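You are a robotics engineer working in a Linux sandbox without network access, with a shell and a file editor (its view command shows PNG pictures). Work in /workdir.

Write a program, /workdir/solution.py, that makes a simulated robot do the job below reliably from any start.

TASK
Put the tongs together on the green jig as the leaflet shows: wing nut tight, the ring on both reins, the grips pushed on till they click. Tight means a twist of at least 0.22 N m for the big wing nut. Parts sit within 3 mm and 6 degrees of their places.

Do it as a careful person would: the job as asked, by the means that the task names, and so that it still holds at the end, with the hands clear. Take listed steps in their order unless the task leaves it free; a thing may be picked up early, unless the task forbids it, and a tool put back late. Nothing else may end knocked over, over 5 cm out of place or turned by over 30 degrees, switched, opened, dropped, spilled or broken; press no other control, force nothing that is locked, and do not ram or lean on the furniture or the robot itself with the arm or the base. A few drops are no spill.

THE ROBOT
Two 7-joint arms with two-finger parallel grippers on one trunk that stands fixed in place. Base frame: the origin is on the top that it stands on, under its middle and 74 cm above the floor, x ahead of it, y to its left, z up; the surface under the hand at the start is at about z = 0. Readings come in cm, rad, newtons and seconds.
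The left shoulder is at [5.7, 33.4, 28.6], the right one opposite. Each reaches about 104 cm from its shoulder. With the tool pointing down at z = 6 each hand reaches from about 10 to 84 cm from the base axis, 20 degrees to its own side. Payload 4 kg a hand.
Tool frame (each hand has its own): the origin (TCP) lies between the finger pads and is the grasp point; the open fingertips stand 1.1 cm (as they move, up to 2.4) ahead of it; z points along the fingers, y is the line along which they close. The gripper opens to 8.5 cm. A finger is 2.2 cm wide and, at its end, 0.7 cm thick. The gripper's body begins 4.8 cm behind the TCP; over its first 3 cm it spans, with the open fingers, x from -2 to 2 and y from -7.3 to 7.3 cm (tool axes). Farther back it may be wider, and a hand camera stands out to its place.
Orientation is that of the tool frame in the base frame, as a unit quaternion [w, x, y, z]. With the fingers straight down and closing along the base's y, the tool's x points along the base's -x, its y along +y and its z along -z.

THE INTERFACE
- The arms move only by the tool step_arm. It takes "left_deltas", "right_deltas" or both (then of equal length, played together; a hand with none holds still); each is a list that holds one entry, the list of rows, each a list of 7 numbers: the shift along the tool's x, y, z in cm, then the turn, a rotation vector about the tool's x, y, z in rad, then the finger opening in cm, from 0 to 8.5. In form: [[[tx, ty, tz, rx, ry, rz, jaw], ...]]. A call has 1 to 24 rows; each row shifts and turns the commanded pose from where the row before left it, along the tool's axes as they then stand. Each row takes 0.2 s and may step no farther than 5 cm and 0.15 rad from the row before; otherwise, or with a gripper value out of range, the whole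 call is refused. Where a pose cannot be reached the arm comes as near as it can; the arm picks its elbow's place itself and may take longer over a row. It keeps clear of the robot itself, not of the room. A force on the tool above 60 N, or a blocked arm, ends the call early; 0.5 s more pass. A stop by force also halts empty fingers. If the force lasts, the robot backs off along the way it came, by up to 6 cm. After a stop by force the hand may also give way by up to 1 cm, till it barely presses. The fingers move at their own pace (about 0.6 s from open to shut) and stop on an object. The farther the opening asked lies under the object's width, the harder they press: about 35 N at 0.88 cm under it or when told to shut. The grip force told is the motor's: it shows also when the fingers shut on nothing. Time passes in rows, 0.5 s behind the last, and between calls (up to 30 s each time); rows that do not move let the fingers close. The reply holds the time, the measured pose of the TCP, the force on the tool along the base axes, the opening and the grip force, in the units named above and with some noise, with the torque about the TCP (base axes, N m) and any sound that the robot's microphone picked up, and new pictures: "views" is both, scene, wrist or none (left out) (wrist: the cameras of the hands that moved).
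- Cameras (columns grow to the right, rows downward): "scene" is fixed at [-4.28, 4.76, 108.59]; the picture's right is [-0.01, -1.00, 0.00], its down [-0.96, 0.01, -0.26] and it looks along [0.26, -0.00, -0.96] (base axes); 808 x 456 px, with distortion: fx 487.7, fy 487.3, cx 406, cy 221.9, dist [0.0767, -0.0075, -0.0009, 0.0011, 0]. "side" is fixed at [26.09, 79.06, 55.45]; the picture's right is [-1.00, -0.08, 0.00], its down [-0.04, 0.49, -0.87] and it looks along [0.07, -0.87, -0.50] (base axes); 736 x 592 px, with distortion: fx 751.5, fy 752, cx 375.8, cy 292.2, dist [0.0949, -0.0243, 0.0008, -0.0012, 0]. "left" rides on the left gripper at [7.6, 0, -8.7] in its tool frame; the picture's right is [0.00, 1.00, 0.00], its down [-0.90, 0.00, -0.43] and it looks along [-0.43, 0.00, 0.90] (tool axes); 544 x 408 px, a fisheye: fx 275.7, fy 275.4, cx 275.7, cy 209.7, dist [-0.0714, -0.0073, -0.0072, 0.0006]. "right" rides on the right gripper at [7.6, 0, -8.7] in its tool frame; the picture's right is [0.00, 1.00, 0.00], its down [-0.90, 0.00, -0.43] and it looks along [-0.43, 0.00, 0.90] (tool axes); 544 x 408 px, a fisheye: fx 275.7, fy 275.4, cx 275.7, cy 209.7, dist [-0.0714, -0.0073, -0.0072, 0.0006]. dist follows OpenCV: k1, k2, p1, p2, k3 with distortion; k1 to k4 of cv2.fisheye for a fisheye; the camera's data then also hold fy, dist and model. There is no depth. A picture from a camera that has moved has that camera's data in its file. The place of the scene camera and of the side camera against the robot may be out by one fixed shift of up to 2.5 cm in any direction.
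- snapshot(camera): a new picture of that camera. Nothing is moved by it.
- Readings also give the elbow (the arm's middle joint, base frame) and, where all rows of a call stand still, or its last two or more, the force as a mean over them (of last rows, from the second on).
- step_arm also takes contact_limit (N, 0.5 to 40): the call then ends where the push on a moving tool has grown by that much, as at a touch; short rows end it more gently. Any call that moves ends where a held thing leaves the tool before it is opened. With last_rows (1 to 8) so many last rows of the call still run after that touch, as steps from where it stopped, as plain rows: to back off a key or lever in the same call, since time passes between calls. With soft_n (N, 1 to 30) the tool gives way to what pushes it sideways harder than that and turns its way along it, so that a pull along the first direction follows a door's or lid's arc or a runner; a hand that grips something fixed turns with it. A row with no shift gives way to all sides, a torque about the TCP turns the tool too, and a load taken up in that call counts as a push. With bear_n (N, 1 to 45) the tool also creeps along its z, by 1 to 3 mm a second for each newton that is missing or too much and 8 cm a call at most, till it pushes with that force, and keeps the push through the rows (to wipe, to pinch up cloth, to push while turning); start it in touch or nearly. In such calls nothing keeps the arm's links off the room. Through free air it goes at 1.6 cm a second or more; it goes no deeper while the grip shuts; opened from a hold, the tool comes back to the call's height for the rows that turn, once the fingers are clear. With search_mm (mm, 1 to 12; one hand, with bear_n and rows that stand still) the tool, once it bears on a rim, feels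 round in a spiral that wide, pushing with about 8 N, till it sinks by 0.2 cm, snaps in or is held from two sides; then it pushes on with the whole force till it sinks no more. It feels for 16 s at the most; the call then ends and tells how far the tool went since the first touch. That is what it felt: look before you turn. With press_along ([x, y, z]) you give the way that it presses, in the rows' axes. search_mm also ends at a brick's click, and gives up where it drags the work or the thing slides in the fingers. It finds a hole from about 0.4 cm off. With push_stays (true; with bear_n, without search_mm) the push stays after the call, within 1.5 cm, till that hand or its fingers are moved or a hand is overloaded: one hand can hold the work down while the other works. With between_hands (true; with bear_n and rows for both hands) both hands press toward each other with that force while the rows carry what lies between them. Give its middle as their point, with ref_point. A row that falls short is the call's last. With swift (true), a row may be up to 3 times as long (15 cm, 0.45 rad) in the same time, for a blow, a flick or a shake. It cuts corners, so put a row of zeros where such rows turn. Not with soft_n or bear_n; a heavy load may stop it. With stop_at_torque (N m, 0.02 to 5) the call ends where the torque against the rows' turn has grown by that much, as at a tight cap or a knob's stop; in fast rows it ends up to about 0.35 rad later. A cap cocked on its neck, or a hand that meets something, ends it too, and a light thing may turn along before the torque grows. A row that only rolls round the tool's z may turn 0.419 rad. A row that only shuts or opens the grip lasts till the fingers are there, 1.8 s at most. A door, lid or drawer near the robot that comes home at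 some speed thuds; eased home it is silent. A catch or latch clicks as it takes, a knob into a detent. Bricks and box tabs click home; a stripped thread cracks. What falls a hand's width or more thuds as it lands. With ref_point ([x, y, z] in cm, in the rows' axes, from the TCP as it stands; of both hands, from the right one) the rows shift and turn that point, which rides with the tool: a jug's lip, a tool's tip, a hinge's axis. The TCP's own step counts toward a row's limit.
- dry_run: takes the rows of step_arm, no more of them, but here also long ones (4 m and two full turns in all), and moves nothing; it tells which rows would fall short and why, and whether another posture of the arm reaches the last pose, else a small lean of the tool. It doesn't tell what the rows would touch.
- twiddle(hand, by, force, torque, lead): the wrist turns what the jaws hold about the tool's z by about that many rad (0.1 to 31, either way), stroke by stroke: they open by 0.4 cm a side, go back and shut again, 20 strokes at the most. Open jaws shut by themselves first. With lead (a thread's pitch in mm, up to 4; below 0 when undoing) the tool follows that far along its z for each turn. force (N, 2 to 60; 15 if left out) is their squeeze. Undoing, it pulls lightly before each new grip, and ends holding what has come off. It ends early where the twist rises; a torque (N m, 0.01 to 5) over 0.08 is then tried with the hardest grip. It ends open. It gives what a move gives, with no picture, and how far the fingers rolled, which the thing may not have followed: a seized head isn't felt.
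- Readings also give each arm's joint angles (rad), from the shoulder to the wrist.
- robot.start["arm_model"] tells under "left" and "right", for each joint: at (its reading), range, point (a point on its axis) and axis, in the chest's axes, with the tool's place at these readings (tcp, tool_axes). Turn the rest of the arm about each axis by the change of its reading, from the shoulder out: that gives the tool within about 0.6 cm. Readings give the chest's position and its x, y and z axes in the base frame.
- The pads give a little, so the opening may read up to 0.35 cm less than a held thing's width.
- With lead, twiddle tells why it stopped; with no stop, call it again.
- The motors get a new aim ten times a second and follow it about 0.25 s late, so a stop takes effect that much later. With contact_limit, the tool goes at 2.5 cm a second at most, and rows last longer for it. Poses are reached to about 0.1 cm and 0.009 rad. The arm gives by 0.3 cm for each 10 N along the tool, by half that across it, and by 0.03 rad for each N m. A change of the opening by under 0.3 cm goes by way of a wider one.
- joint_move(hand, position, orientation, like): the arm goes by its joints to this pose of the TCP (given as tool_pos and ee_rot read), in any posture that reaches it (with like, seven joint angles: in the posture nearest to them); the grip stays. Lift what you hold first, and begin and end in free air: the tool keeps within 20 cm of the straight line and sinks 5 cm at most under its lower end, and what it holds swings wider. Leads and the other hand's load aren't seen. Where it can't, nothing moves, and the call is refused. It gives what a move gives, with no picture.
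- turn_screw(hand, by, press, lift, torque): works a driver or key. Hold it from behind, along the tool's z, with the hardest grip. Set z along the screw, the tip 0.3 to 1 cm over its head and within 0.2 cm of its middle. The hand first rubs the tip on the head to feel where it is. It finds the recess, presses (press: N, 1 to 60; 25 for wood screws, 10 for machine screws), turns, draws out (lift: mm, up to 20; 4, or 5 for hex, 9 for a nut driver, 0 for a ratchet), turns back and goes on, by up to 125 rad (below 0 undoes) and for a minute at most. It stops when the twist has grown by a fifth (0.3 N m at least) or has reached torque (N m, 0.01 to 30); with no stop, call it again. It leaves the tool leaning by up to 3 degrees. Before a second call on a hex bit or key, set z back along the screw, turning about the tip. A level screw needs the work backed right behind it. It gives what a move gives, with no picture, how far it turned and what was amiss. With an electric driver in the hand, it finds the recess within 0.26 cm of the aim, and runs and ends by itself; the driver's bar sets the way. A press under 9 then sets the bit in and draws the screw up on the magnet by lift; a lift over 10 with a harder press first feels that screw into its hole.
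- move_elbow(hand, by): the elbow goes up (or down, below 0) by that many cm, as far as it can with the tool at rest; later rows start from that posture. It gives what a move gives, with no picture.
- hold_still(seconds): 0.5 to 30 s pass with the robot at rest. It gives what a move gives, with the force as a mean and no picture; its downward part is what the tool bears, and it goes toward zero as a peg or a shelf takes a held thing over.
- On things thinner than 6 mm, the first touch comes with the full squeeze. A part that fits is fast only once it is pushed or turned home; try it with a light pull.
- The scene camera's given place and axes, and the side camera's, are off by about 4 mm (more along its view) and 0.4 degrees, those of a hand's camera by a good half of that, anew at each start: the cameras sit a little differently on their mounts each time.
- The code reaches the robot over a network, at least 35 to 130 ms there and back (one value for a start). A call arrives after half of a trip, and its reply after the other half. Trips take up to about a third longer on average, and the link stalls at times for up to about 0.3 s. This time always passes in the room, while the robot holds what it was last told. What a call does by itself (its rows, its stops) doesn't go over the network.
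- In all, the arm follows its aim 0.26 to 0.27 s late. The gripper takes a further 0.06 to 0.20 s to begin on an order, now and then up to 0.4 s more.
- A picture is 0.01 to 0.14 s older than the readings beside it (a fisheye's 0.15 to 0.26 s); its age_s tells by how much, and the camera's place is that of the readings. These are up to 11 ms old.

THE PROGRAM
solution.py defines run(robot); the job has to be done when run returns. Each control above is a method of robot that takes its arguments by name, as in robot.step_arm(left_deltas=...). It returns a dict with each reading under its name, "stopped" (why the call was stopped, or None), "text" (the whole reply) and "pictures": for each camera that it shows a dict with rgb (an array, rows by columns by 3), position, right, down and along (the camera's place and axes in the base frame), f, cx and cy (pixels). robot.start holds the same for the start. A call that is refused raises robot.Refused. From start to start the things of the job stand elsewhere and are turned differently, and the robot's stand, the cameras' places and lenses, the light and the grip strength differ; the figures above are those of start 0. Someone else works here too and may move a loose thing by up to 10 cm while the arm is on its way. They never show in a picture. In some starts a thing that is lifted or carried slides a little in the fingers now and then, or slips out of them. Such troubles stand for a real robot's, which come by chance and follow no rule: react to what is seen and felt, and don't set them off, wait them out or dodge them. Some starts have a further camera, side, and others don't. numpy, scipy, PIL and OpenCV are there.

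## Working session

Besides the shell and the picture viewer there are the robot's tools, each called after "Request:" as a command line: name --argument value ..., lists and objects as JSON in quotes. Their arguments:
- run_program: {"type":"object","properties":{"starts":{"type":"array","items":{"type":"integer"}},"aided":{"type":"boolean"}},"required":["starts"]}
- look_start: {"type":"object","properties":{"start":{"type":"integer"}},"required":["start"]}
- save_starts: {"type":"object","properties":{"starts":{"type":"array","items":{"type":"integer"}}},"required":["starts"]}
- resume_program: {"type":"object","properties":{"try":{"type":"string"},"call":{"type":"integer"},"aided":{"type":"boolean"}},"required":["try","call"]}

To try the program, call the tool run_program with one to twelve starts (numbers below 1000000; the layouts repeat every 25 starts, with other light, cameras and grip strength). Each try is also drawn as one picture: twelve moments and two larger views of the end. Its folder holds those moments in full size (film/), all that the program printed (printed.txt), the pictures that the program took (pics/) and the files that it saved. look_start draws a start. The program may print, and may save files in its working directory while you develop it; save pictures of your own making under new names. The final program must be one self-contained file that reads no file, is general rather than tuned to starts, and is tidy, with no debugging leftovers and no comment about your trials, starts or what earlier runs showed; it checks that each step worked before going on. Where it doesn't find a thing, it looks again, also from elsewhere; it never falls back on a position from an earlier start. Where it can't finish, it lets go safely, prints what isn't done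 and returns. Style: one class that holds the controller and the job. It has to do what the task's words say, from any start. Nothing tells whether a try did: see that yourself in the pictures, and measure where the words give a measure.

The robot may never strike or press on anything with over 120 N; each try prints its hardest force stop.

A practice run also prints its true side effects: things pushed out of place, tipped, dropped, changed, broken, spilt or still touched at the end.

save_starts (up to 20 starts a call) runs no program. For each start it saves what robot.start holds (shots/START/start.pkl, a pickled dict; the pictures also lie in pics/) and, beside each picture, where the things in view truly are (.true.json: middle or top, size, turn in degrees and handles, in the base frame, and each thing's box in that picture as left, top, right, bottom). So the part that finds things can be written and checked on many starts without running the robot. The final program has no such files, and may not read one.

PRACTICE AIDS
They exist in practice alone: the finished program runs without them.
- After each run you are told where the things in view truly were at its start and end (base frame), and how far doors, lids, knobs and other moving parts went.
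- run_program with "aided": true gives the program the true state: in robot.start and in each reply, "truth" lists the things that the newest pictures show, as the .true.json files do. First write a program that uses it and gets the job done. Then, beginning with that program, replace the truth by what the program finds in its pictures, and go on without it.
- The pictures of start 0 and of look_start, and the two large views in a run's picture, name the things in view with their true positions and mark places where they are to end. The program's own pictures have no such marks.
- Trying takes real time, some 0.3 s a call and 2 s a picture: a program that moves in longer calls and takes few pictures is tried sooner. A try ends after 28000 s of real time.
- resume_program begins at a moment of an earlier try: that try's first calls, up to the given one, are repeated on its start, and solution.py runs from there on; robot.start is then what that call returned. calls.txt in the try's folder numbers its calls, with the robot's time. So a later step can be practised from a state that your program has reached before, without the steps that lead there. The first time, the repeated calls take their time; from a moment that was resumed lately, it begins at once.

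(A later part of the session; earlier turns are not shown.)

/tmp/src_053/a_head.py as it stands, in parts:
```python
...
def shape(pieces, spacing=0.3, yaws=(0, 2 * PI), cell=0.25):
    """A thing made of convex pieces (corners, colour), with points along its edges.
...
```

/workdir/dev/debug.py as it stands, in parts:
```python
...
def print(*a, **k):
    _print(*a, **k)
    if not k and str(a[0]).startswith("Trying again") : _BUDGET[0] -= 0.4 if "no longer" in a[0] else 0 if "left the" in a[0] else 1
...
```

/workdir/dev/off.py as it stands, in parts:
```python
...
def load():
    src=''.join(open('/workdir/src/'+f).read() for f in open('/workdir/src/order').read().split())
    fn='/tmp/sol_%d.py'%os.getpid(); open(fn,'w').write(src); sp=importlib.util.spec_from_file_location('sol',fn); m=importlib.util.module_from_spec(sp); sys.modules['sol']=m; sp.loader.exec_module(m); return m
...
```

Request:
run_program --starts '[15,16,17,18,19,20,21,22,23,24]' --aided false

```text
start 15: the program ran to its end; ended at 1018 s after 332 calls; force stops 0; side effects: none; picture: runs/053_start15/film.png
truly, at the start (base frame, cm): pivot bolt middle [32.3, -10.3, 2.2], turned -74.0 degrees; grooved tong half middle [18.3, -0.2, 2.6], turned -134.0 degrees; brass washer middle [42.7, 41.1, 2.3], turned -68.0 degrees; grooved tong half middle [23.9, 0.1, 2.6], turned 109.0 degrees; steel washer middle [44.9, 35.5, 2.3], turned -68.0 degrees; rein ring middle [17.9, 32.7, 1.0], turned -61.0 degrees; big wing nut middle [52.8, -42.0, 1.1], turned 28.0 degrees; wooden grip middle [23.4, -21.9, 1.1], turned -52.0 degrees; wooden grip middle [43.0, -32.3, 1.1], turned -99.0 degrees; leaflet middle [61.7, 5.4, 13.3], turned -81.0 degrees; peg board middle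 [43.8, 38.3, 1.4], turned -68.0 degrees; tong rest middle [21.0, 1.6, 1.1], turned -87.0 degrees
truly, at the end (base frame, cm): pivot bolt middle [34.5, 9.0, 5.5], turned -94.0 degrees; grooved tong half middle [33.9, 0.8, 5.1], turned -45.0 degrees; brass washer middle [34.5, 9.0, 5.0], turned -70.0 degrees; grooved tong half middle [35.1, 0.8, 5.1], turned 134.0 degrees; steel washer middle [34.5, 9.0, 6.2], turned -68.0 degrees; rein ring middle [34.4, -8.1, 4.9], turned -90.0 degrees; big wing nut middle [34.5, 9.0, 7.4], turned -3.0 degrees; wooden grip middle [36.8, -15.1, 5.1], turned -20.0 degrees; wooden grip middle [32.1, -15.1, 5.1], turned -129.0 degrees; peg board middle [43.8, 38.3, 1.4], turned -68.0 degrees
The wing nut is tight at 0.46 N m.
Trying again: the left hand has no free way.
The tongs are put together.

start 16: the program ran to its end; ended at 834 s after 290 calls; force stops 0; side effects: none; picture: runs/053_start16/film.png
truly, at the start (base frame, cm): pivot bolt middle [28.3, 11.7, 2.2], turned 151.0 degrees; grooved tong half middle [22.3, -13.1, 2.6], turned -135.0 degrees; brass washer middle [49.1, 33.8, 2.3], turned -114.0 degrees; grooved tong half middle [27.9, -12.9, 2.6], turned 108.0 degrees; steel washer middle [46.7, 28.3, 2.3], turned -114.0 degrees; rein ring middle [52.5, 13.0, 1.0], turned 171.0 degrees; big wing nut middle [53.0, 5.6, 1.1], turned 64.0 degrees; wooden grip middle [22.6, -37.3, 1.1], turned -122.0 degrees; wooden grip middle [36.9, -38.6, 1.1], turned -101.0 degrees; peg board middle [47.9, 31.1, 1.4], turned -114.0 degrees; tong rest middle [25.0, -11.4, 1.1], turned -88.0 degrees; leaflet middle [67.7, -1.0, 13.3], turned -92.0 degrees
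truly, at the end (base frame, cm): pivot bolt middle [39.5, 4.0, 5.5], turned 176.0 degrees; grooved tong half middle [38.9, -4.2, 5.1], turned -46.0 degrees; brass washer middle [39.5, 4.0, 5.0], turned -114.0 degrees; grooved tong half middle [40.1, -4.2, 5.1], turned 133.0 degrees; steel washer middle [39.4, 4.0, 6.2], turned -126.0 degrees; rein ring middle [39.5, -13.0, 4.9], turned -90.0 degrees; big wing nut middle [39.5, 4.0, 7.4], turned 117.0 degrees; wooden grip middle [37.1, -20.1, 5.1], turned -26.0 degrees; wooden grip middle [41.9, -20.1, 5.1], turned -16.0 degrees; peg board middle [47.9, 31.1, 1.4], turned -114.0 degrees; tong rest middle [25.0, -11.4, 1.1], turned -88.0 degrees
The wing nut is tight at 0.51 N m.
The tongs are put together.

start 17: the program ran to its end; ended at 1079 s after 329 calls; force stops 0; side effects: none; picture: runs/053_start17/film.png
truly, at the start (base frame, cm): pivot bolt middle [41.6, 41.4, 2.2], turned -152.0 degrees; grooved tong half middle [12.9, -7.5, 2.6], turned -139.0 degrees; brass washer middle [41.9, 26.1, 2.3], turned -75.0 degrees; grooved tong half middle [18.5, -7.7, 2.6], turned 104.0 degrees; steel washer middle [43.5, 20.3, 2.3], turned -75.0 degrees; rein ring middle [15.9, 16.5, 1.0], turned -20.0 degrees; big wing nut middle [44.8, -17.0, 1.1], turned 79.0 degrees; wooden grip middle [31.1, -44.0, 1.1], turned -90.0 degrees; wooden grip middle [22.9, -34.6, 1.1], turned -94.0 degrees; leaflet middle [61.5, -0.6, 13.3], turned -84.0 degrees; peg board middle [42.7, 23.2, 1.4], turned -75.0 degrees; tong rest middle [15.7, -5.9, 1.1], turned -92.0 degrees
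truly, at the end (base frame, cm): pivot bolt middle [34.5, 4.0, 5.5], turned 176.0 degrees; grooved tong half middle [33.9, -4.2, 5.1], turned -46.0 degrees; brass washer middle [34.5, 4.0, 5.0], turned -94.0 degrees; grooved tong half middle [35.1, -4.2, 5.1], turned 133.0 degrees; steel washer middle [34.6, 4.0, 6.2], turned -75.0 degrees; rein ring middle [34.5, -13.2, 4.9], turned -90.0 degrees; big wing nut middle [34.5, 4.0, 7.4], turned -24.0 degrees; wooden grip middle [36.8, -20.1, 5.1], turned -178.0 degrees; wooden grip middle [32.1, -20.1, 5.1], turned -19.0 degrees; peg board middle [42.7, 23.2, 1.4], turned -75.0 degrees
Trying again: the brass washer has left the fingers.
The wing nut is tight at 0.47 N m.
Trying again: the left hand has no free way.
Trying again: the left hand has no free way.
The tongs are put together.

start 18: the program ran to its end; ended at 16 s after 5 calls; force stops 0; side effects: none; picture: runs/053_start18/film.png
truly, at the start (base frame, cm): pivot bolt middle [45.8, 5.5, 2.2], turned 5.0 degrees; grooved tong half middle [59.4, -21.4, 2.6], turned -21.0 degrees; brass washer middle [21.3, -5.0, 2.3], turned -24.0 degrees; grooved tong half middle [56.9, -16.4, 2.6], turned -138.0 degrees; steel washer middle [26.8, -7.5, 2.3], turned -24.0 degrees; rein ring middle [16.7, 9.6, 1.0], turned -113.0 degrees; big wing nut middle [64.3, 7.6, 1.1], turned -105.0 degrees; wooden grip middle [92.9, -14.7, 1.1], turned -28.0 degrees; wooden grip middle [82.6, 4.4, 1.1], turned -11.0 degrees; leaflet middle [51.7, 26.3, 13.3], turned 1.0 degrees; tong rest middle [56.7, -19.6, 1.1], turned 26.0 degrees; peg board middle [24.0, -6.3, 1.4], turned -24.0 degrees
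truly, at the end (base frame, cm): pivot bolt middle [45.8, 5.5, 2.2], turned 5.0 degrees; grooved tong half middle [59.4, -21.4, 2.6], turned -21.0 degrees; brass washer middle [21.3, -5.0, 2.3], turned -24.0 degrees; grooved tong half middle [56.9, -16.4, 2.6], turned -138.0 degrees; steel washer middle [26.8, -7.5, 2.3], turned -24.0 degrees; rein ring middle [16.7, 9.6, 1.0], turned -113.0 degrees; big wing nut middle [64.3, 7.6, 1.1], turned -105.0 degrees; wooden grip middle [92.9, -14.7, 1.1], turned -28.0 degrees; wooden grip middle [82.6, 4.4, 1.1], turned -11.0 degrees; leaflet middle [51.7, 26.3, 13.3], turned 1.0 degrees; tong rest middle [56.7, -19.6, 1.1], turned 26.0 degrees
Trying again: the left hand did not get where it was sent (stopped (left hand): the arm was blocked (upper arm on something outside); the commanded pose is now the measured one).
Trying again: the left hand did not get where it was sent (stopped (left hand): the arm was blocked (upper arm on something outside); the commanded pose is now the measured one).
Giving up: the left hand did not get where it was sent (stopped (left hand): the arm was blocked (upper arm on something outside); the commanded pose is now the measured one). Not in place: bolt, lower half, brass washer, upper half, steel washer, wing nut, ring, first grip, second grip.
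The left hand stays where it is: the left hand did not get where it was sent (stopped (left hand): the arm was blocked (upper arm on something outside); the commanded pose is now the measured one).

start 19: the program ran to its end; ended at 906 s after 287 calls; force stops 0; side effects: none; picture: runs/053_start19/film.png
truly, at the start (base frame, cm): pivot bolt middle [41.4, 40.0, 2.2], turned 50.0 degrees; grooved tong half middle [22.9, 0.7, 2.6], turned -157.0 degrees; brass washer middle [25.8, 28.5, 2.3], turned -93.0 degrees; grooved tong half middle [28.2, 2.4, 2.6], turned 27.0 degrees; steel washer middle [25.5, 22.5, 2.3], turned -93.0 degrees; rein ring middle [48.4, 14.6, 1.0], turned -113.0 degrees; big wing nut middle [31.8, -23.1, 1.1], turned 130.0 degrees; wooden grip middle [24.7, -28.1, 1.1], turned -92.0 degrees; wooden grip middle [29.4, -39.0, 1.1], turned -125.0 degrees; leaflet middle [67.6, 3.8, 13.3], turned -83.0 degrees; peg board middle [25.6, 25.5, 1.4], turned -93.0 degrees; tong rest middle [25.1, 3.2, 1.1], turned -73.0 degrees
truly, at the end (base frame, cm): pivot bolt middle [39.5, 4.0, 5.5], turned 86.0 degrees; grooved tong half middle [38.9, -4.1, 5.1], turned -44.0 degrees; brass washer middle [39.5, 4.0, 5.0], turned -75.0 degrees; grooved tong half middle [40.1, -4.1, 5.1], turned 136.0 degrees; steel washer middle [39.5, 4.0, 6.2], turned -92.0 degrees; rein ring middle [39.5, -13.0, 4.9], turned -90.0 degrees; big wing nut middle [39.5, 4.0, 7.4], turned 89.0 degrees; wooden grip middle [37.1, -20.0, 5.1], turned -10.0 degrees; wooden grip middle [41.7, -20.0, 5.1], turned -54.0 degrees; peg board middle [25.6, 25.5, 1.4], turned -93.0 degrees
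The wing nut is tight at 0.47 N m.
The tongs are put together.

start 20: the program ran to its end; ended at 1052 s after 330 calls; force stops 0; side effects: none; picture: runs/053_start20/film.png
truly, at the start (base frame, cm): pivot bolt middle [18.5, 16.1, 2.2], turned 115.0 degrees; grooved tong half middle [21.2, -6.6, 2.6], turned -146.0 degrees; brass washer middle [31.5, 32.8, 2.3], turned -61.0 degrees; grooved tong half middle [26.7, -7.5, 2.6], turned 96.0 degrees; steel washer middle [34.4, 27.6, 2.3], turned -61.0 degrees; rein ring middle [45.4, 15.2, 1.0], turned -46.0 degrees; big wing nut middle [33.9, -30.9, 1.1], turned -91.0 degrees; wooden grip middle [22.5, -33.8, 1.1], turned -90.0 degrees; wooden grip middle [38.8, -44.8, 1.1], turned -56.0 degrees; leaflet middle [64.8, -6.5, 13.3], turned -83.0 degrees; peg board middle [33.0, 30.2, 1.4], turned -61.0 degrees; tong rest middle [24.2, -5.4, 1.1], turned -99.0 degrees
truly, at the end (base frame, cm): pivot bolt middle [39.5, 4.0, 5.5], turned 86.0 degrees; grooved tong half middle [38.9, -4.1, 5.1], turned -44.0 degrees; brass washer middle [39.5, 4.0, 5.0], turned -45.0 degrees; grooved tong half middle [40.1, -4.1, 5.1], turned 135.0 degrees; steel washer middle [39.5, 4.1, 6.2], turned -34.0 degrees; rein ring middle [39.5, -13.1, 4.9], turned -90.0 degrees; big wing nut middle [39.5, 4.0, 7.4], turned -125.0 degrees; wooden grip middle [37.2, -20.0, 5.1], turned -46.0 degrees; wooden grip middle [41.9, -20.1, 5.1], turned -3.0 degrees; peg board middle [33.0, 30.2, 1.4], turned -61.0 degrees
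Trying again: the wing nut has left the fingers.
The wing nut is tight at 0.49 N m.
Trying again: the left hand has no free way.
Trying again: the left hand has no free way.
Trying again: the left hand has no free way.
The tongs are put together.

start 21: the program ran to its end; ended at 956 s after 312 calls; force stops 0; side effects: none; picture: runs/053_start21/film.png
truly, at the start (base frame, cm): pivot bolt middle [28.4, 20.1, 2.2], turned -172.0 degrees; grooved tong half middle [14.1, -9.2, 2.6], turned -139.0 degrees; brass washer middle [35.7, 19.0, 2.3], turned -79.0 degrees; grooved tong half middle [19.6, -9.4, 2.6], turned 103.0 degrees; steel washer middle [36.8, 13.1, 2.3], turned -79.0 degrees; rein ring middle [37.8, 32.7, 1.0], turned -165.0 degrees; big wing nut middle [33.6, -25.2, 1.1], turned 39.0 degrees; wooden grip middle [25.2, -48.2, 1.1], turned -112.0 degrees; wooden grip middle [40.7, -44.3, 1.1], turned -109.0 degrees; leaflet middle [60.6, -10.5, 13.3], turned -100.0 degrees; peg board middle [36.3, 16.1, 1.4], turned -79.0 degrees; tong rest middle [16.9, -7.7, 1.1], turned -92.0 degrees
truly, at the end (base frame, cm): pivot bolt middle [34.5, -1.0, 5.5], turned 176.0 degrees; grooved tong half middle [33.9, -9.1, 5.1], turned -46.0 degrees; brass washer middle [34.5, -1.0, 5.0], turned -79.0 degrees; grooved tong half middle [35.1, -9.1, 5.1], turned 135.0 degrees; steel washer middle [34.5, -1.0, 6.2], turned -80.0 degrees; rein ring middle [34.4, -18.1, 4.9], turned 90.0 degrees; big wing nut middle [34.5, -1.0, 7.4], turned 60.0 degrees; wooden grip middle [32.1, -25.0, 5.1], turned -177.0 degrees; wooden grip middle [36.8, -25.0, 5.1], turned -160.0 degrees; peg board middle [36.3, 16.1, 1.4], turned -79.0 degrees
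The wing nut is tight at 0.46 N m.
The tongs are put together.

start 22: the program ran to its end; ended at 902 s after 299 calls; force stops 0; side effects: none; picture: runs/053_start22/film.png
truly, at the start (base frame, cm): pivot bolt middle [27.0, 17.6, 2.2], turned 59.0 degrees; grooved tong half middle [18.1, -3.3, 2.6], turned -124.0 degrees; brass washer middle [21.8, 24.1, 2.3], turned -91.0 degrees; grooved tong half middle [23.5, -2.1, 2.6], turned 118.0 degrees; steel washer middle [21.7, 18.1, 2.3], turned -91.0 degrees; rein ring middle [51.5, 32.7, 1.0], turned -8.0 degrees; big wing nut middle [40.8, -30.7, 1.1], turned -174.0 degrees; wooden grip middle [22.2, -34.3, 1.1], turned -108.0 degrees; wooden grip middle [31.7, -39.1, 1.1], turned -70.0 degrees; leaflet middle [55.0, 2.3, 13.3], turned -71.0 degrees; peg board middle [21.7, 21.1, 1.4], turned -91.0 degrees; tong rest middle [20.4, -1.1, 1.1], turned -78.0 degrees
truly, at the end (base frame, cm): pivot bolt middle [34.5, 9.0, 5.5], turned 86.0 degrees; grooved tong half middle [33.9, 0.9, 5.1], turned -44.0 degrees; brass washer middle [34.5, 9.0, 5.0], turned -90.0 degrees; grooved tong half middle [35.0, 0.9, 5.1], turned 135.0 degrees; steel washer middle [34.6, 9.0, 6.2], turned -90.0 degrees; rein ring middle [34.5, -8.1, 4.9], turned -90.0 degrees; big wing nut middle [34.5, 9.0, 7.4], turned 145.0 degrees; wooden grip middle [32.2, -15.0, 5.1], turned -159.0 degrees; wooden grip middle [36.7, -15.1, 5.1], turned -7.0 degrees; peg board middle [21.7, 21.1, 1.4], turned -91.0 degrees
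The wing nut is tight at 0.60 N m.
The tongs are put together.

start 23: the program ran to its end; ended at 910 s after 297 calls; force stops 0; side effects: none; picture: runs/053_start23/film.png
truly, at the start (base frame, cm): pivot bolt middle [25.1, 36.9, 2.2], turned -46.0 degrees; grooved tong half middle [16.0, 7.2, 2.6], turned -111.0 degrees; brass washer middle [34.0, 29.2, 2.3], turned -85.0 degrees; grooved tong half middle [21.1, 9.6, 2.6], turned 131.0 degrees; steel washer middle [34.5, 23.2, 2.3], turned -85.0 degrees; rein ring middle [39.6, 39.3, 1.0], turned 142.0 degrees; big wing nut middle [42.3, -19.8, 1.1], turned -69.0 degrees; wooden grip middle [23.2, -30.6, 1.1], turned -102.0 degrees; wooden grip middle [31.9, -33.9, 1.1], turned -81.0 degrees; peg board middle [34.3, 26.2, 1.4], turned -85.0 degrees; leaflet middle [61.8, -0.2, 13.3], turned -106.0 degrees; tong rest middle [17.8, 9.9, 1.1], turned -65.0 degrees
truly, at the end (base frame, cm): pivot bolt middle [34.5, 9.0, 5.5], turned -94.0 degrees; grooved tong half middle [33.9, 0.9, 5.1], turned -42.0 degrees; brass washer middle [34.5, 9.0, 5.0], turned -90.0 degrees; grooved tong half middle [35.0, 0.8, 5.1], turned 137.0 degrees; steel washer middle [34.5, 9.0, 6.2], turned -90.0 degrees; rein ring middle [34.5, -8.1, 4.9], turned 90.0 degrees; big wing nut middle [34.5, 9.0, 7.4], turned -94.0 degrees; wooden grip middle [32.1, -15.0, 5.1], turned -170.0 degrees; wooden grip middle [36.7, -15.1, 5.1], turned -3.0 degrees; peg board middle [34.3, 26.2, 1.4], turned -85.0 degrees
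The wing nut is tight at 0.57 N m.
Trying again: the left hand has no free way.
Trying again: the left hand has no free way.
The tongs are put together.

start 24: the program ran to its end; ended at 962 s after 324 calls; force stops 0; side effects: none; picture: runs/053_start24/film.png
truly, at the start (base frame, cm): pivot bolt middle [31.2, 20.9, 2.2], turned 158.0 degrees; grooved tong half middle [20.1, -4.5, 2.6], turned -161.0 degrees; brass washer middle [36.6, 33.9, 2.3], turned -62.0 degrees; grooved tong half middle [25.2, -6.8, 2.6], turned 81.0 degrees; steel washer middle [39.4, 28.6, 2.3], turned -62.0 degrees; rein ring middle [49.8, 2.8, 1.0], turned -160.0 degrees; big wing nut middle [26.3, -36.8, 1.1], turned 172.0 degrees; wooden grip middle [32.5, -31.0, 1.1], turned -101.0 degrees; wooden grip middle [40.3, -33.2, 1.1], turned -116.0 degrees; peg board middle [38.0, 31.2, 1.4], turned -62.0 degrees; leaflet middle [67.7, -6.1, 13.3], turned -92.0 degrees; tong rest middle [23.3, -4.1, 1.1], turned -114.0 degrees
truly, at the end (base frame, cm): pivot bolt middle [39.5, 4.0, 5.5], turned 176.0 degrees; grooved tong half middle [38.9, -4.2, 5.1], turned -45.0 degrees; brass washer middle [39.5, 4.0, 5.0], turned -62.0 degrees; grooved tong half middle [40.1, -4.1, 5.1], turned 134.0 degrees; steel washer middle [39.5, 4.1, 6.2], turned -59.0 degrees; rein ring middle [39.4, -13.1, 4.9], turned -90.0 degrees; big wing nut middle [39.5, 4.0, 7.4], turned -122.0 degrees; wooden grip middle [41.8, -20.1, 5.1], turned -91.0 degrees; wooden grip middle [37.1, -20.1, 5.1], turned -170.0 degrees; peg board middle [38.0, 31.2, 1.4], turned -62.0 degrees
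The wing nut is tight at 0.47 N m.
The tongs are put together.
```

View /workdir/runs/053_start18/film.png

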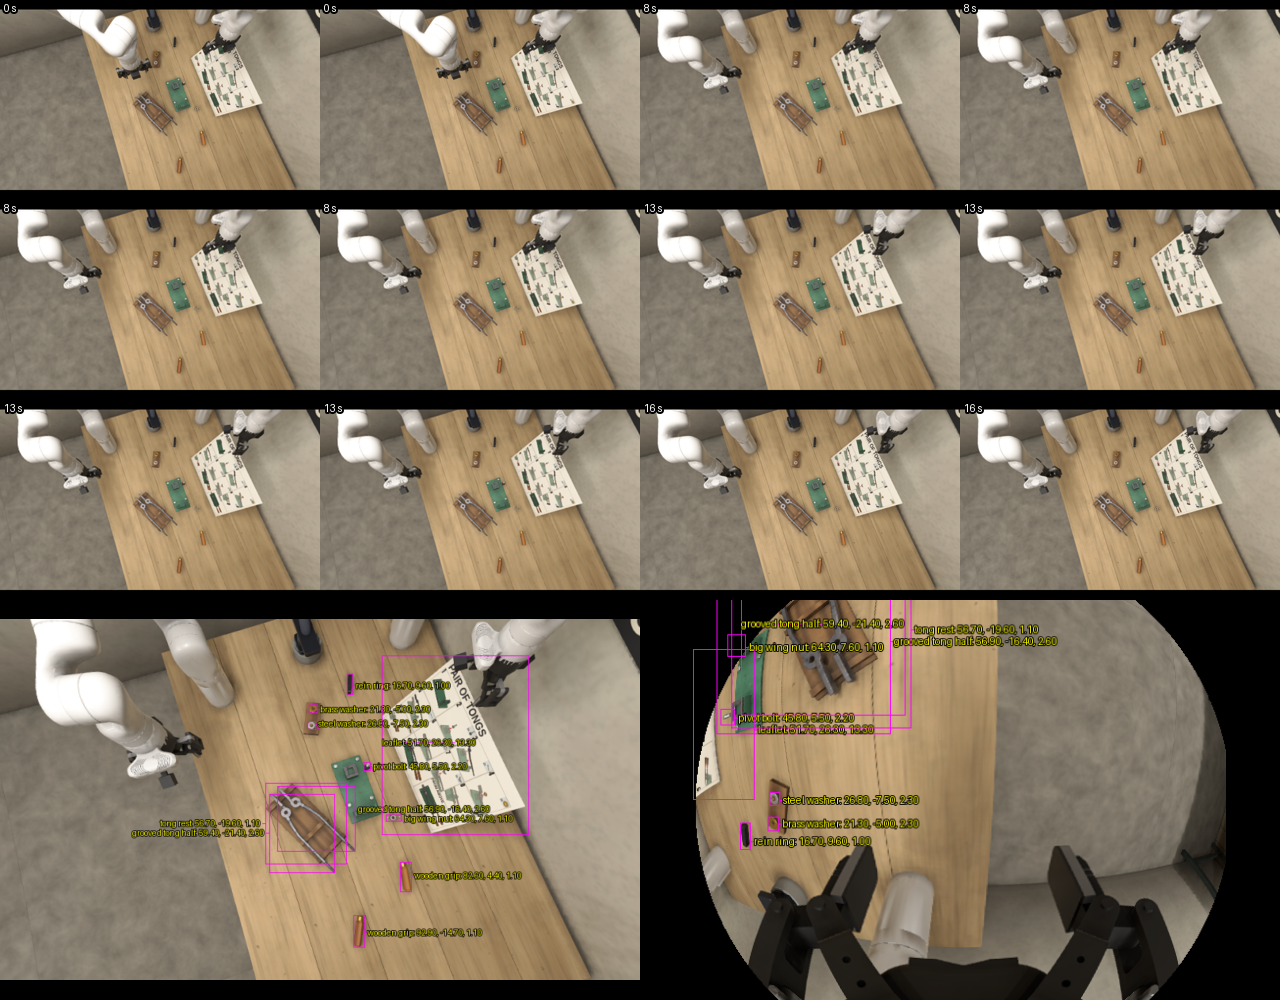

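Request:
look_start --start 18

```text
time: 0.0
left_tool_pos: [42.63, 17.19, 36.26]
left_ee_rot: [0.0, 0.0, 1.0, 0.0]
left_force: [0.4, 0.3, -0.3]
left_ft_torque: [0.03, -0.02, -0.02]
left_gripper_width: 8.51
left_grip_force: 0.1
left_joint angles: [0.0, 0.246, -0.534, 1.433, 0.124, 1.496, 2.611]
left_elbow: [15.9, 33.45, 69.33]
right_tool_pos: [41.09, -20.61, 35.43]
right_ee_rot: [0.0, 0.0, 1.0, 0.0]
right_force: [-0.7, -0.1, 0.8]
right_ft_torque: [0.01, -0.05, 0.03]
right_gripper_width: 8.51
right_grip_force: 0.1
right_joint angles: [-0.565, 0.365, -1.272, 1.525, 0.349, 1.508, 2.431]
right_elbow: [17.42, -41.53, 67.86]
chest position: [0.01, 0.01, 28.57]
chest axes: [[1.0, 0.0, 0.0], [0.0, 1.0, 0.0], [0.0, 0.0, 1.0]]
pictures: runs/054_start18/pics/000_scene.png, runs/054_start18/pics/000_right.png, runs/054_start18/pics/000_left.png, runs/054_start18/pics/000_side.png
```

Request:
save_starts --starts '[15,16,17,18,19,20,21,22,23,24,43,68,93,118]'

```text
shots/15: start.pkl, pics/000_scene.true.json, pics/000_right.true.json, pics/000_left.true.json, pics/000_side.true.json
shots/16: start.pkl, pics/000_scene.true.json, pics/000_right.true.json, pics/000_left.true.json, pics/000_side.true.json
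shots/17: start.pkl, pics/000_scene.true.json, pics/000_right.true.json, pics/000_left.true.json, pics/000_side.true.json
shots/18: start.pkl, pics/000_scene.true.json, pics/000_right.true.json, pics/000_left.true.json, pics/000_side.true.json
shots/19: start.pkl, pics/000_scene.true.json, pics/000_right.true.json, pics/000_left.true.json, pics/000_side.true.json
shots/20: start.pkl, pics/000_scene.true.json, pics/000_right.true.json, pics/000_left.true.json, pics/000_side.true.json
shots/21: start.pkl, pics/000_scene.true.json, pics/000_right.true.json, pics/000_left.true.json, pics/000_side.true.json
shots/22: start.pkl, pics/000_scene.true.json, pics/000_right.true.json, pics/000_left.true.json, pics/000_side.true.json
shots/23: start.pkl, pics/000_scene.true.json, pics/000_right.true.json, pics/000_left.true.json, pics/000_side.true.json
shots/24: start.pkl, pics/000_scene.true.json, pics/000_right.true.json, pics/000_left.true.json, pics/000_side.true.json
shots/43: start.pkl, pics/000_scene.true.json, pics/000_right.true.json, pics/000_left.true.json, pics/000_side.true.json
shots/68: start.pkl, pics/000_scene.true.json, pics/000_right.true.json, pics/000_left.true.json, pics/000_side.true.json
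shots/93: start.pkl, pics/000_scene.true.json, pics/000_right.true.json, pics/000_left.true.json, pics/000_side.true.json
shots/118: start.pkl, pics/000_scene.true.json, pics/000_right.true.json, pics/000_left.true.json, pics/000_side.true.json
```

```bash
cd /workdir; cp solution.py /tmp/solution_053.py; cat runs/053_start18/calls.txt; ls runs/053_start18 runs/053_start18/*/; grep -n -i -B3 -A3 "refus" runs/053_start20/calls.txt | head -60
```

```text
1 7.5 s joint_move
2 11.3 s joint_move
3 12.9 s joint_move
4 14.5 s joint_move
5 16.1 s joint_move
runs/053_start18:
calls.txt
film
film.png
pics
printed.txt
solution.py

runs/053_start18/film/:
00_0s.png
01_0s.png
02_8s.png
03_8s.png
04_8s.png
05_8s.png
06_13s.png
07_13s.png
08_13s.png
09_13s.png
10_16s.png
11_16s.png

runs/053_start18/pics/:
000_left.json
000_left.png
000_right.json
000_right.png
000_scene.json
000_scene.png
000_side.json
000_side.png
```

```bash
cd /workdir; python3 - <<'EOF'
import cv2,numpy as np,json
for s in (18,43,68,93,118):
    for c in ('scene','side'):
        try:
            d=json.load(open(f'shots/{s}/pics/000_{c}.json')); print(s,c,{k:(np.round(v,2).tolist() if isinstance(v,list) else v) for k,v in d.items() if k in('position','along','right','f','fx')})
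        except Exception as e: print(s,c,e)
def fit(p,h=456):
    im=cv2.imread(p); return cv2.resize(im,None,fx=h/im.shape[0],fy=h/im.shape[0])
a=np.hstack([fit('shots/18/pics/000_scene.png'),fit('shots/18/pics/000_side.png')]); b=np.hstack([fit('shots/18/pics/000_left.png'),fit('shots/18/pics/000_right.png')])
w=max(a.shape[1],b.shape[1]); pad=lambda im: cv2.copyMakeBorder(im,0,0,0,w-im.shape[1],0)
cv2.imwrite('/tmp/a.png',np.vstack([pad(a),pad(b)]))
ims=[cv2.resize(cv2.imread(f'shots/{s}/pics/000_scene.png'),(640,361)) for s in (43,68,93,118)]
cv2.imwrite('/tmp/b.png',np.vstack([np.hstack(ims[:2]),np.hstack(ims[2:])]))
EOF
```

```text
18 scene {'position': [68.84, -17.41, 108.16], 'right': [0.33, 0.94, 0.0], 'along': [-0.16, 0.06, -0.98], 'f': 423.0}
18 side {'position': [117.22, -67.33, 46.91], 'right': [0.69, 0.73, 0.0], 'along': [-0.67, 0.63, -0.4], 'f': 719.7}
43 scene {'position': [47.3, -14.91, 108.26], 'right': [0.87, -0.49, 0.0], 'along': [0.07, 0.12, -0.99], 'f': 614.5}
43 side {'position': [135.59, -31.86, 49.52], 'right': [0.29, 0.96, 0.0], 'along': [-0.85, 0.26, -0.46], 'f': 635.9}
68 scene {'position': [65.02, -46.33, 137.42], 'right': [0.95, 0.32, 0.0], 'along': [-0.1, 0.3, -0.95], 'f': 614.5}
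68 side {'position': [125.7, -53.3, 50.02], 'right': [0.54, 0.84, 0.0], 'along': [-0.75, 0.48, -0.45], 'f': 665.0}
93 scene {'position': [65.76, -50.52, 135.88], 'right': [0.95, 0.3, 0.0], 'along': [-0.11, 0.33, -0.94], 'f': 614.5}
93 side {'position': [160.93, -58.16, 61.58], 'right': [0.42, 0.91, 0.0], 'along': [-0.83, 0.39, -0.4], 'f': 786.7}
118 scene {'position': [65.61, 1.33, 108.74], 'right': [-0.48, 0.88, 0.0], 'along': [-0.16, -0.09, -0.98], 'f': 450.4}
118 side {'position': [138.15, -39.36, 37.11], 'right': [0.37, 0.93, 0.0], 'along': [-0.89, 0.35, -0.3], 'f': 723.5}
```

View /tmp/a.png

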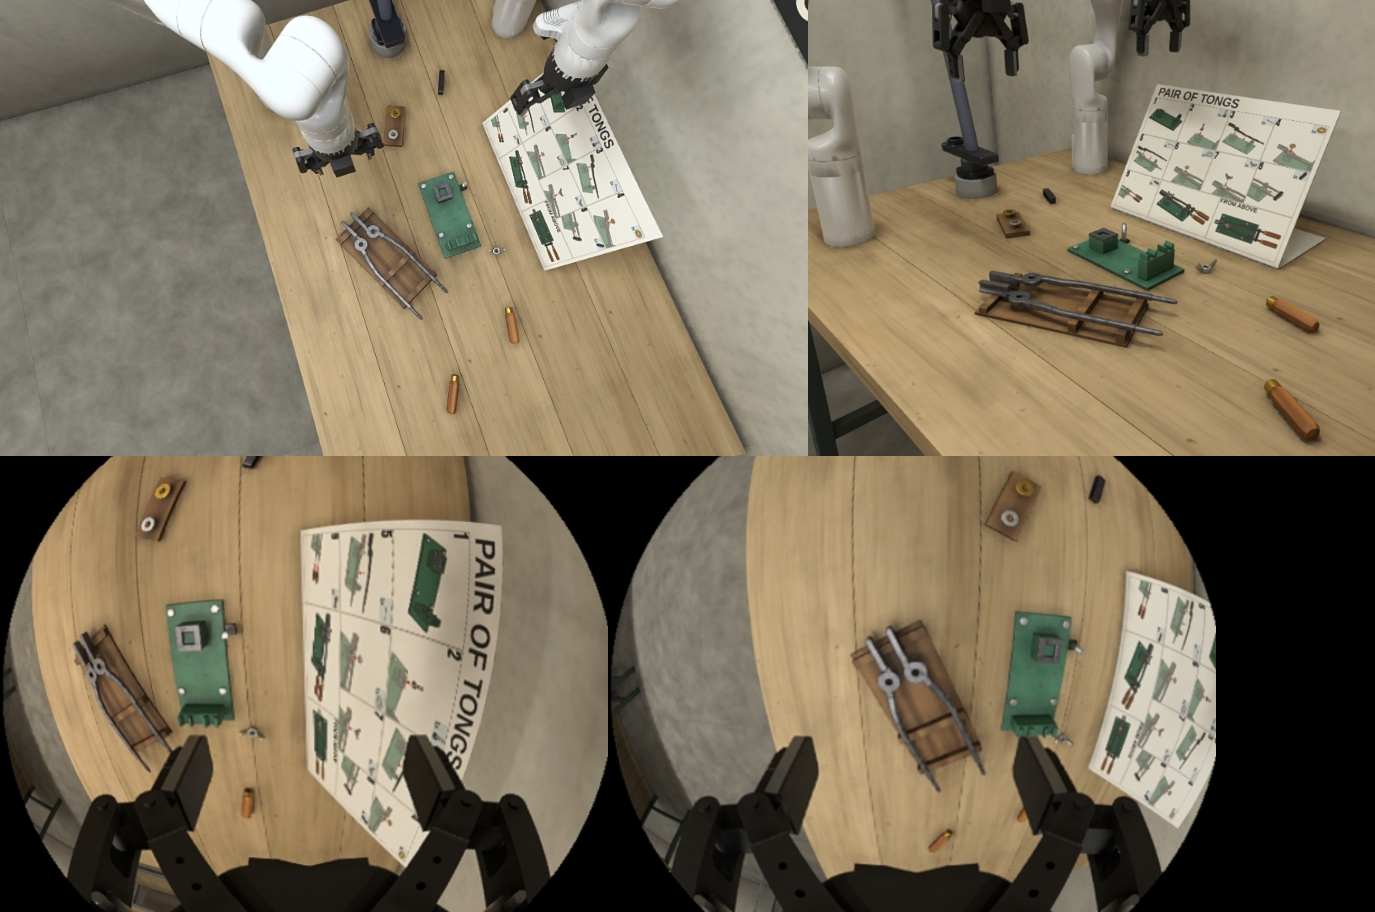

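View /tmp/b.png

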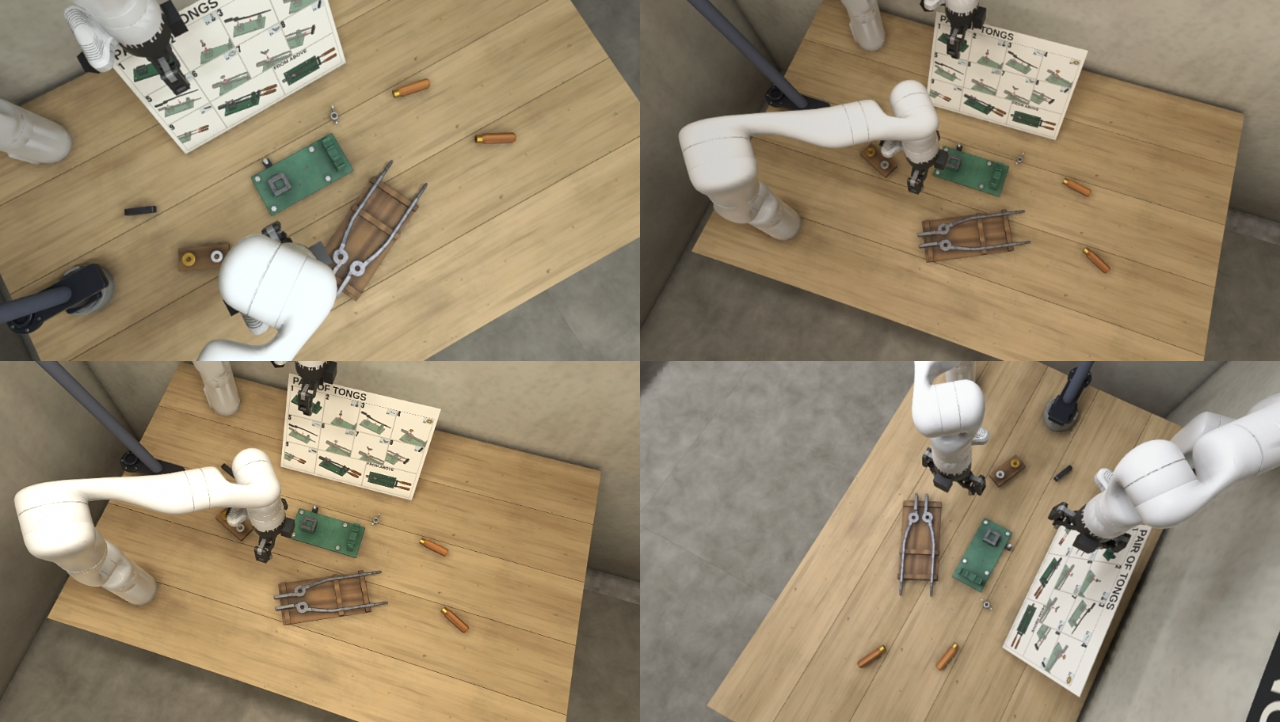

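```bash
cd /workdir; md5sum solution.py /tmp/solution_053.py; wc -l src/*.py; ls dev runs | head -120
```

```text
5b2ded0967c9be369fef9fc77588f75f  solution.py
5b2ded0967c9be369fef9fc77588f75f  /tmp/solution_053.py
  371 src/a_head.py
  113 src/a_tables.py
  205 src/b_arm.py
  301 src/c_see.py
  143 src/d_plan.py
  282 src/e_job.py
 1415 total
dev:
base.py
base2.py
build.sh
cam.py
contr.py
debug.py
drops.py
ds.pkl
ds.py
exp_lean.py
exp_washer.py
feat.py
holds.py
hovers.py
inside.py
jig1.par
kin.py
kin2.py
layouts.pkl
layouts.py
m2.py
m3.py
m4.py
m5.py
m6.py
m_jig.py
meas.py
mislay.py
mont.py
nominal.py
off.py
scene.py
slides.py
sub.py
synth.py

runs:
003_start0
004_start1
005_start1
006_start1
007_start1
008_start1
009_start1
010_start1
011_start1
012_start1
013_start1
014_start1
015_start1
016_start1
017_start1
018_start1
019_start1
021_start1
022_start1
023_start1
024_start1
025_start1
026_start1
026_start2
027_start1
028_start1
029_start2
030_start1
031_start2
032_start2
032_start4
033_start4
034_start4
035_start4
036_start1
037_start12
037_start7
038_start7
039_start3
039_start5
039_start6
039_start8
040_start0
040_start1
040_start2
040_start4
040_start7
040_start9
041_start0
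042_start0
043_start10
043_start11
043_start13
043_start14
043_start26
043_start30
043_start32
043_start33
043_start51
043_start55
043_start57
043_start58
044_start25
044_start27
044_start28
044_start29
044_start31
044_start34
044_start35
044_start36
044_start37
044_start38
044_start39
044_start50
045_start52
045_start53
045_start54
045_start56
045_start59
045_start60
045_start61
045_start62
```

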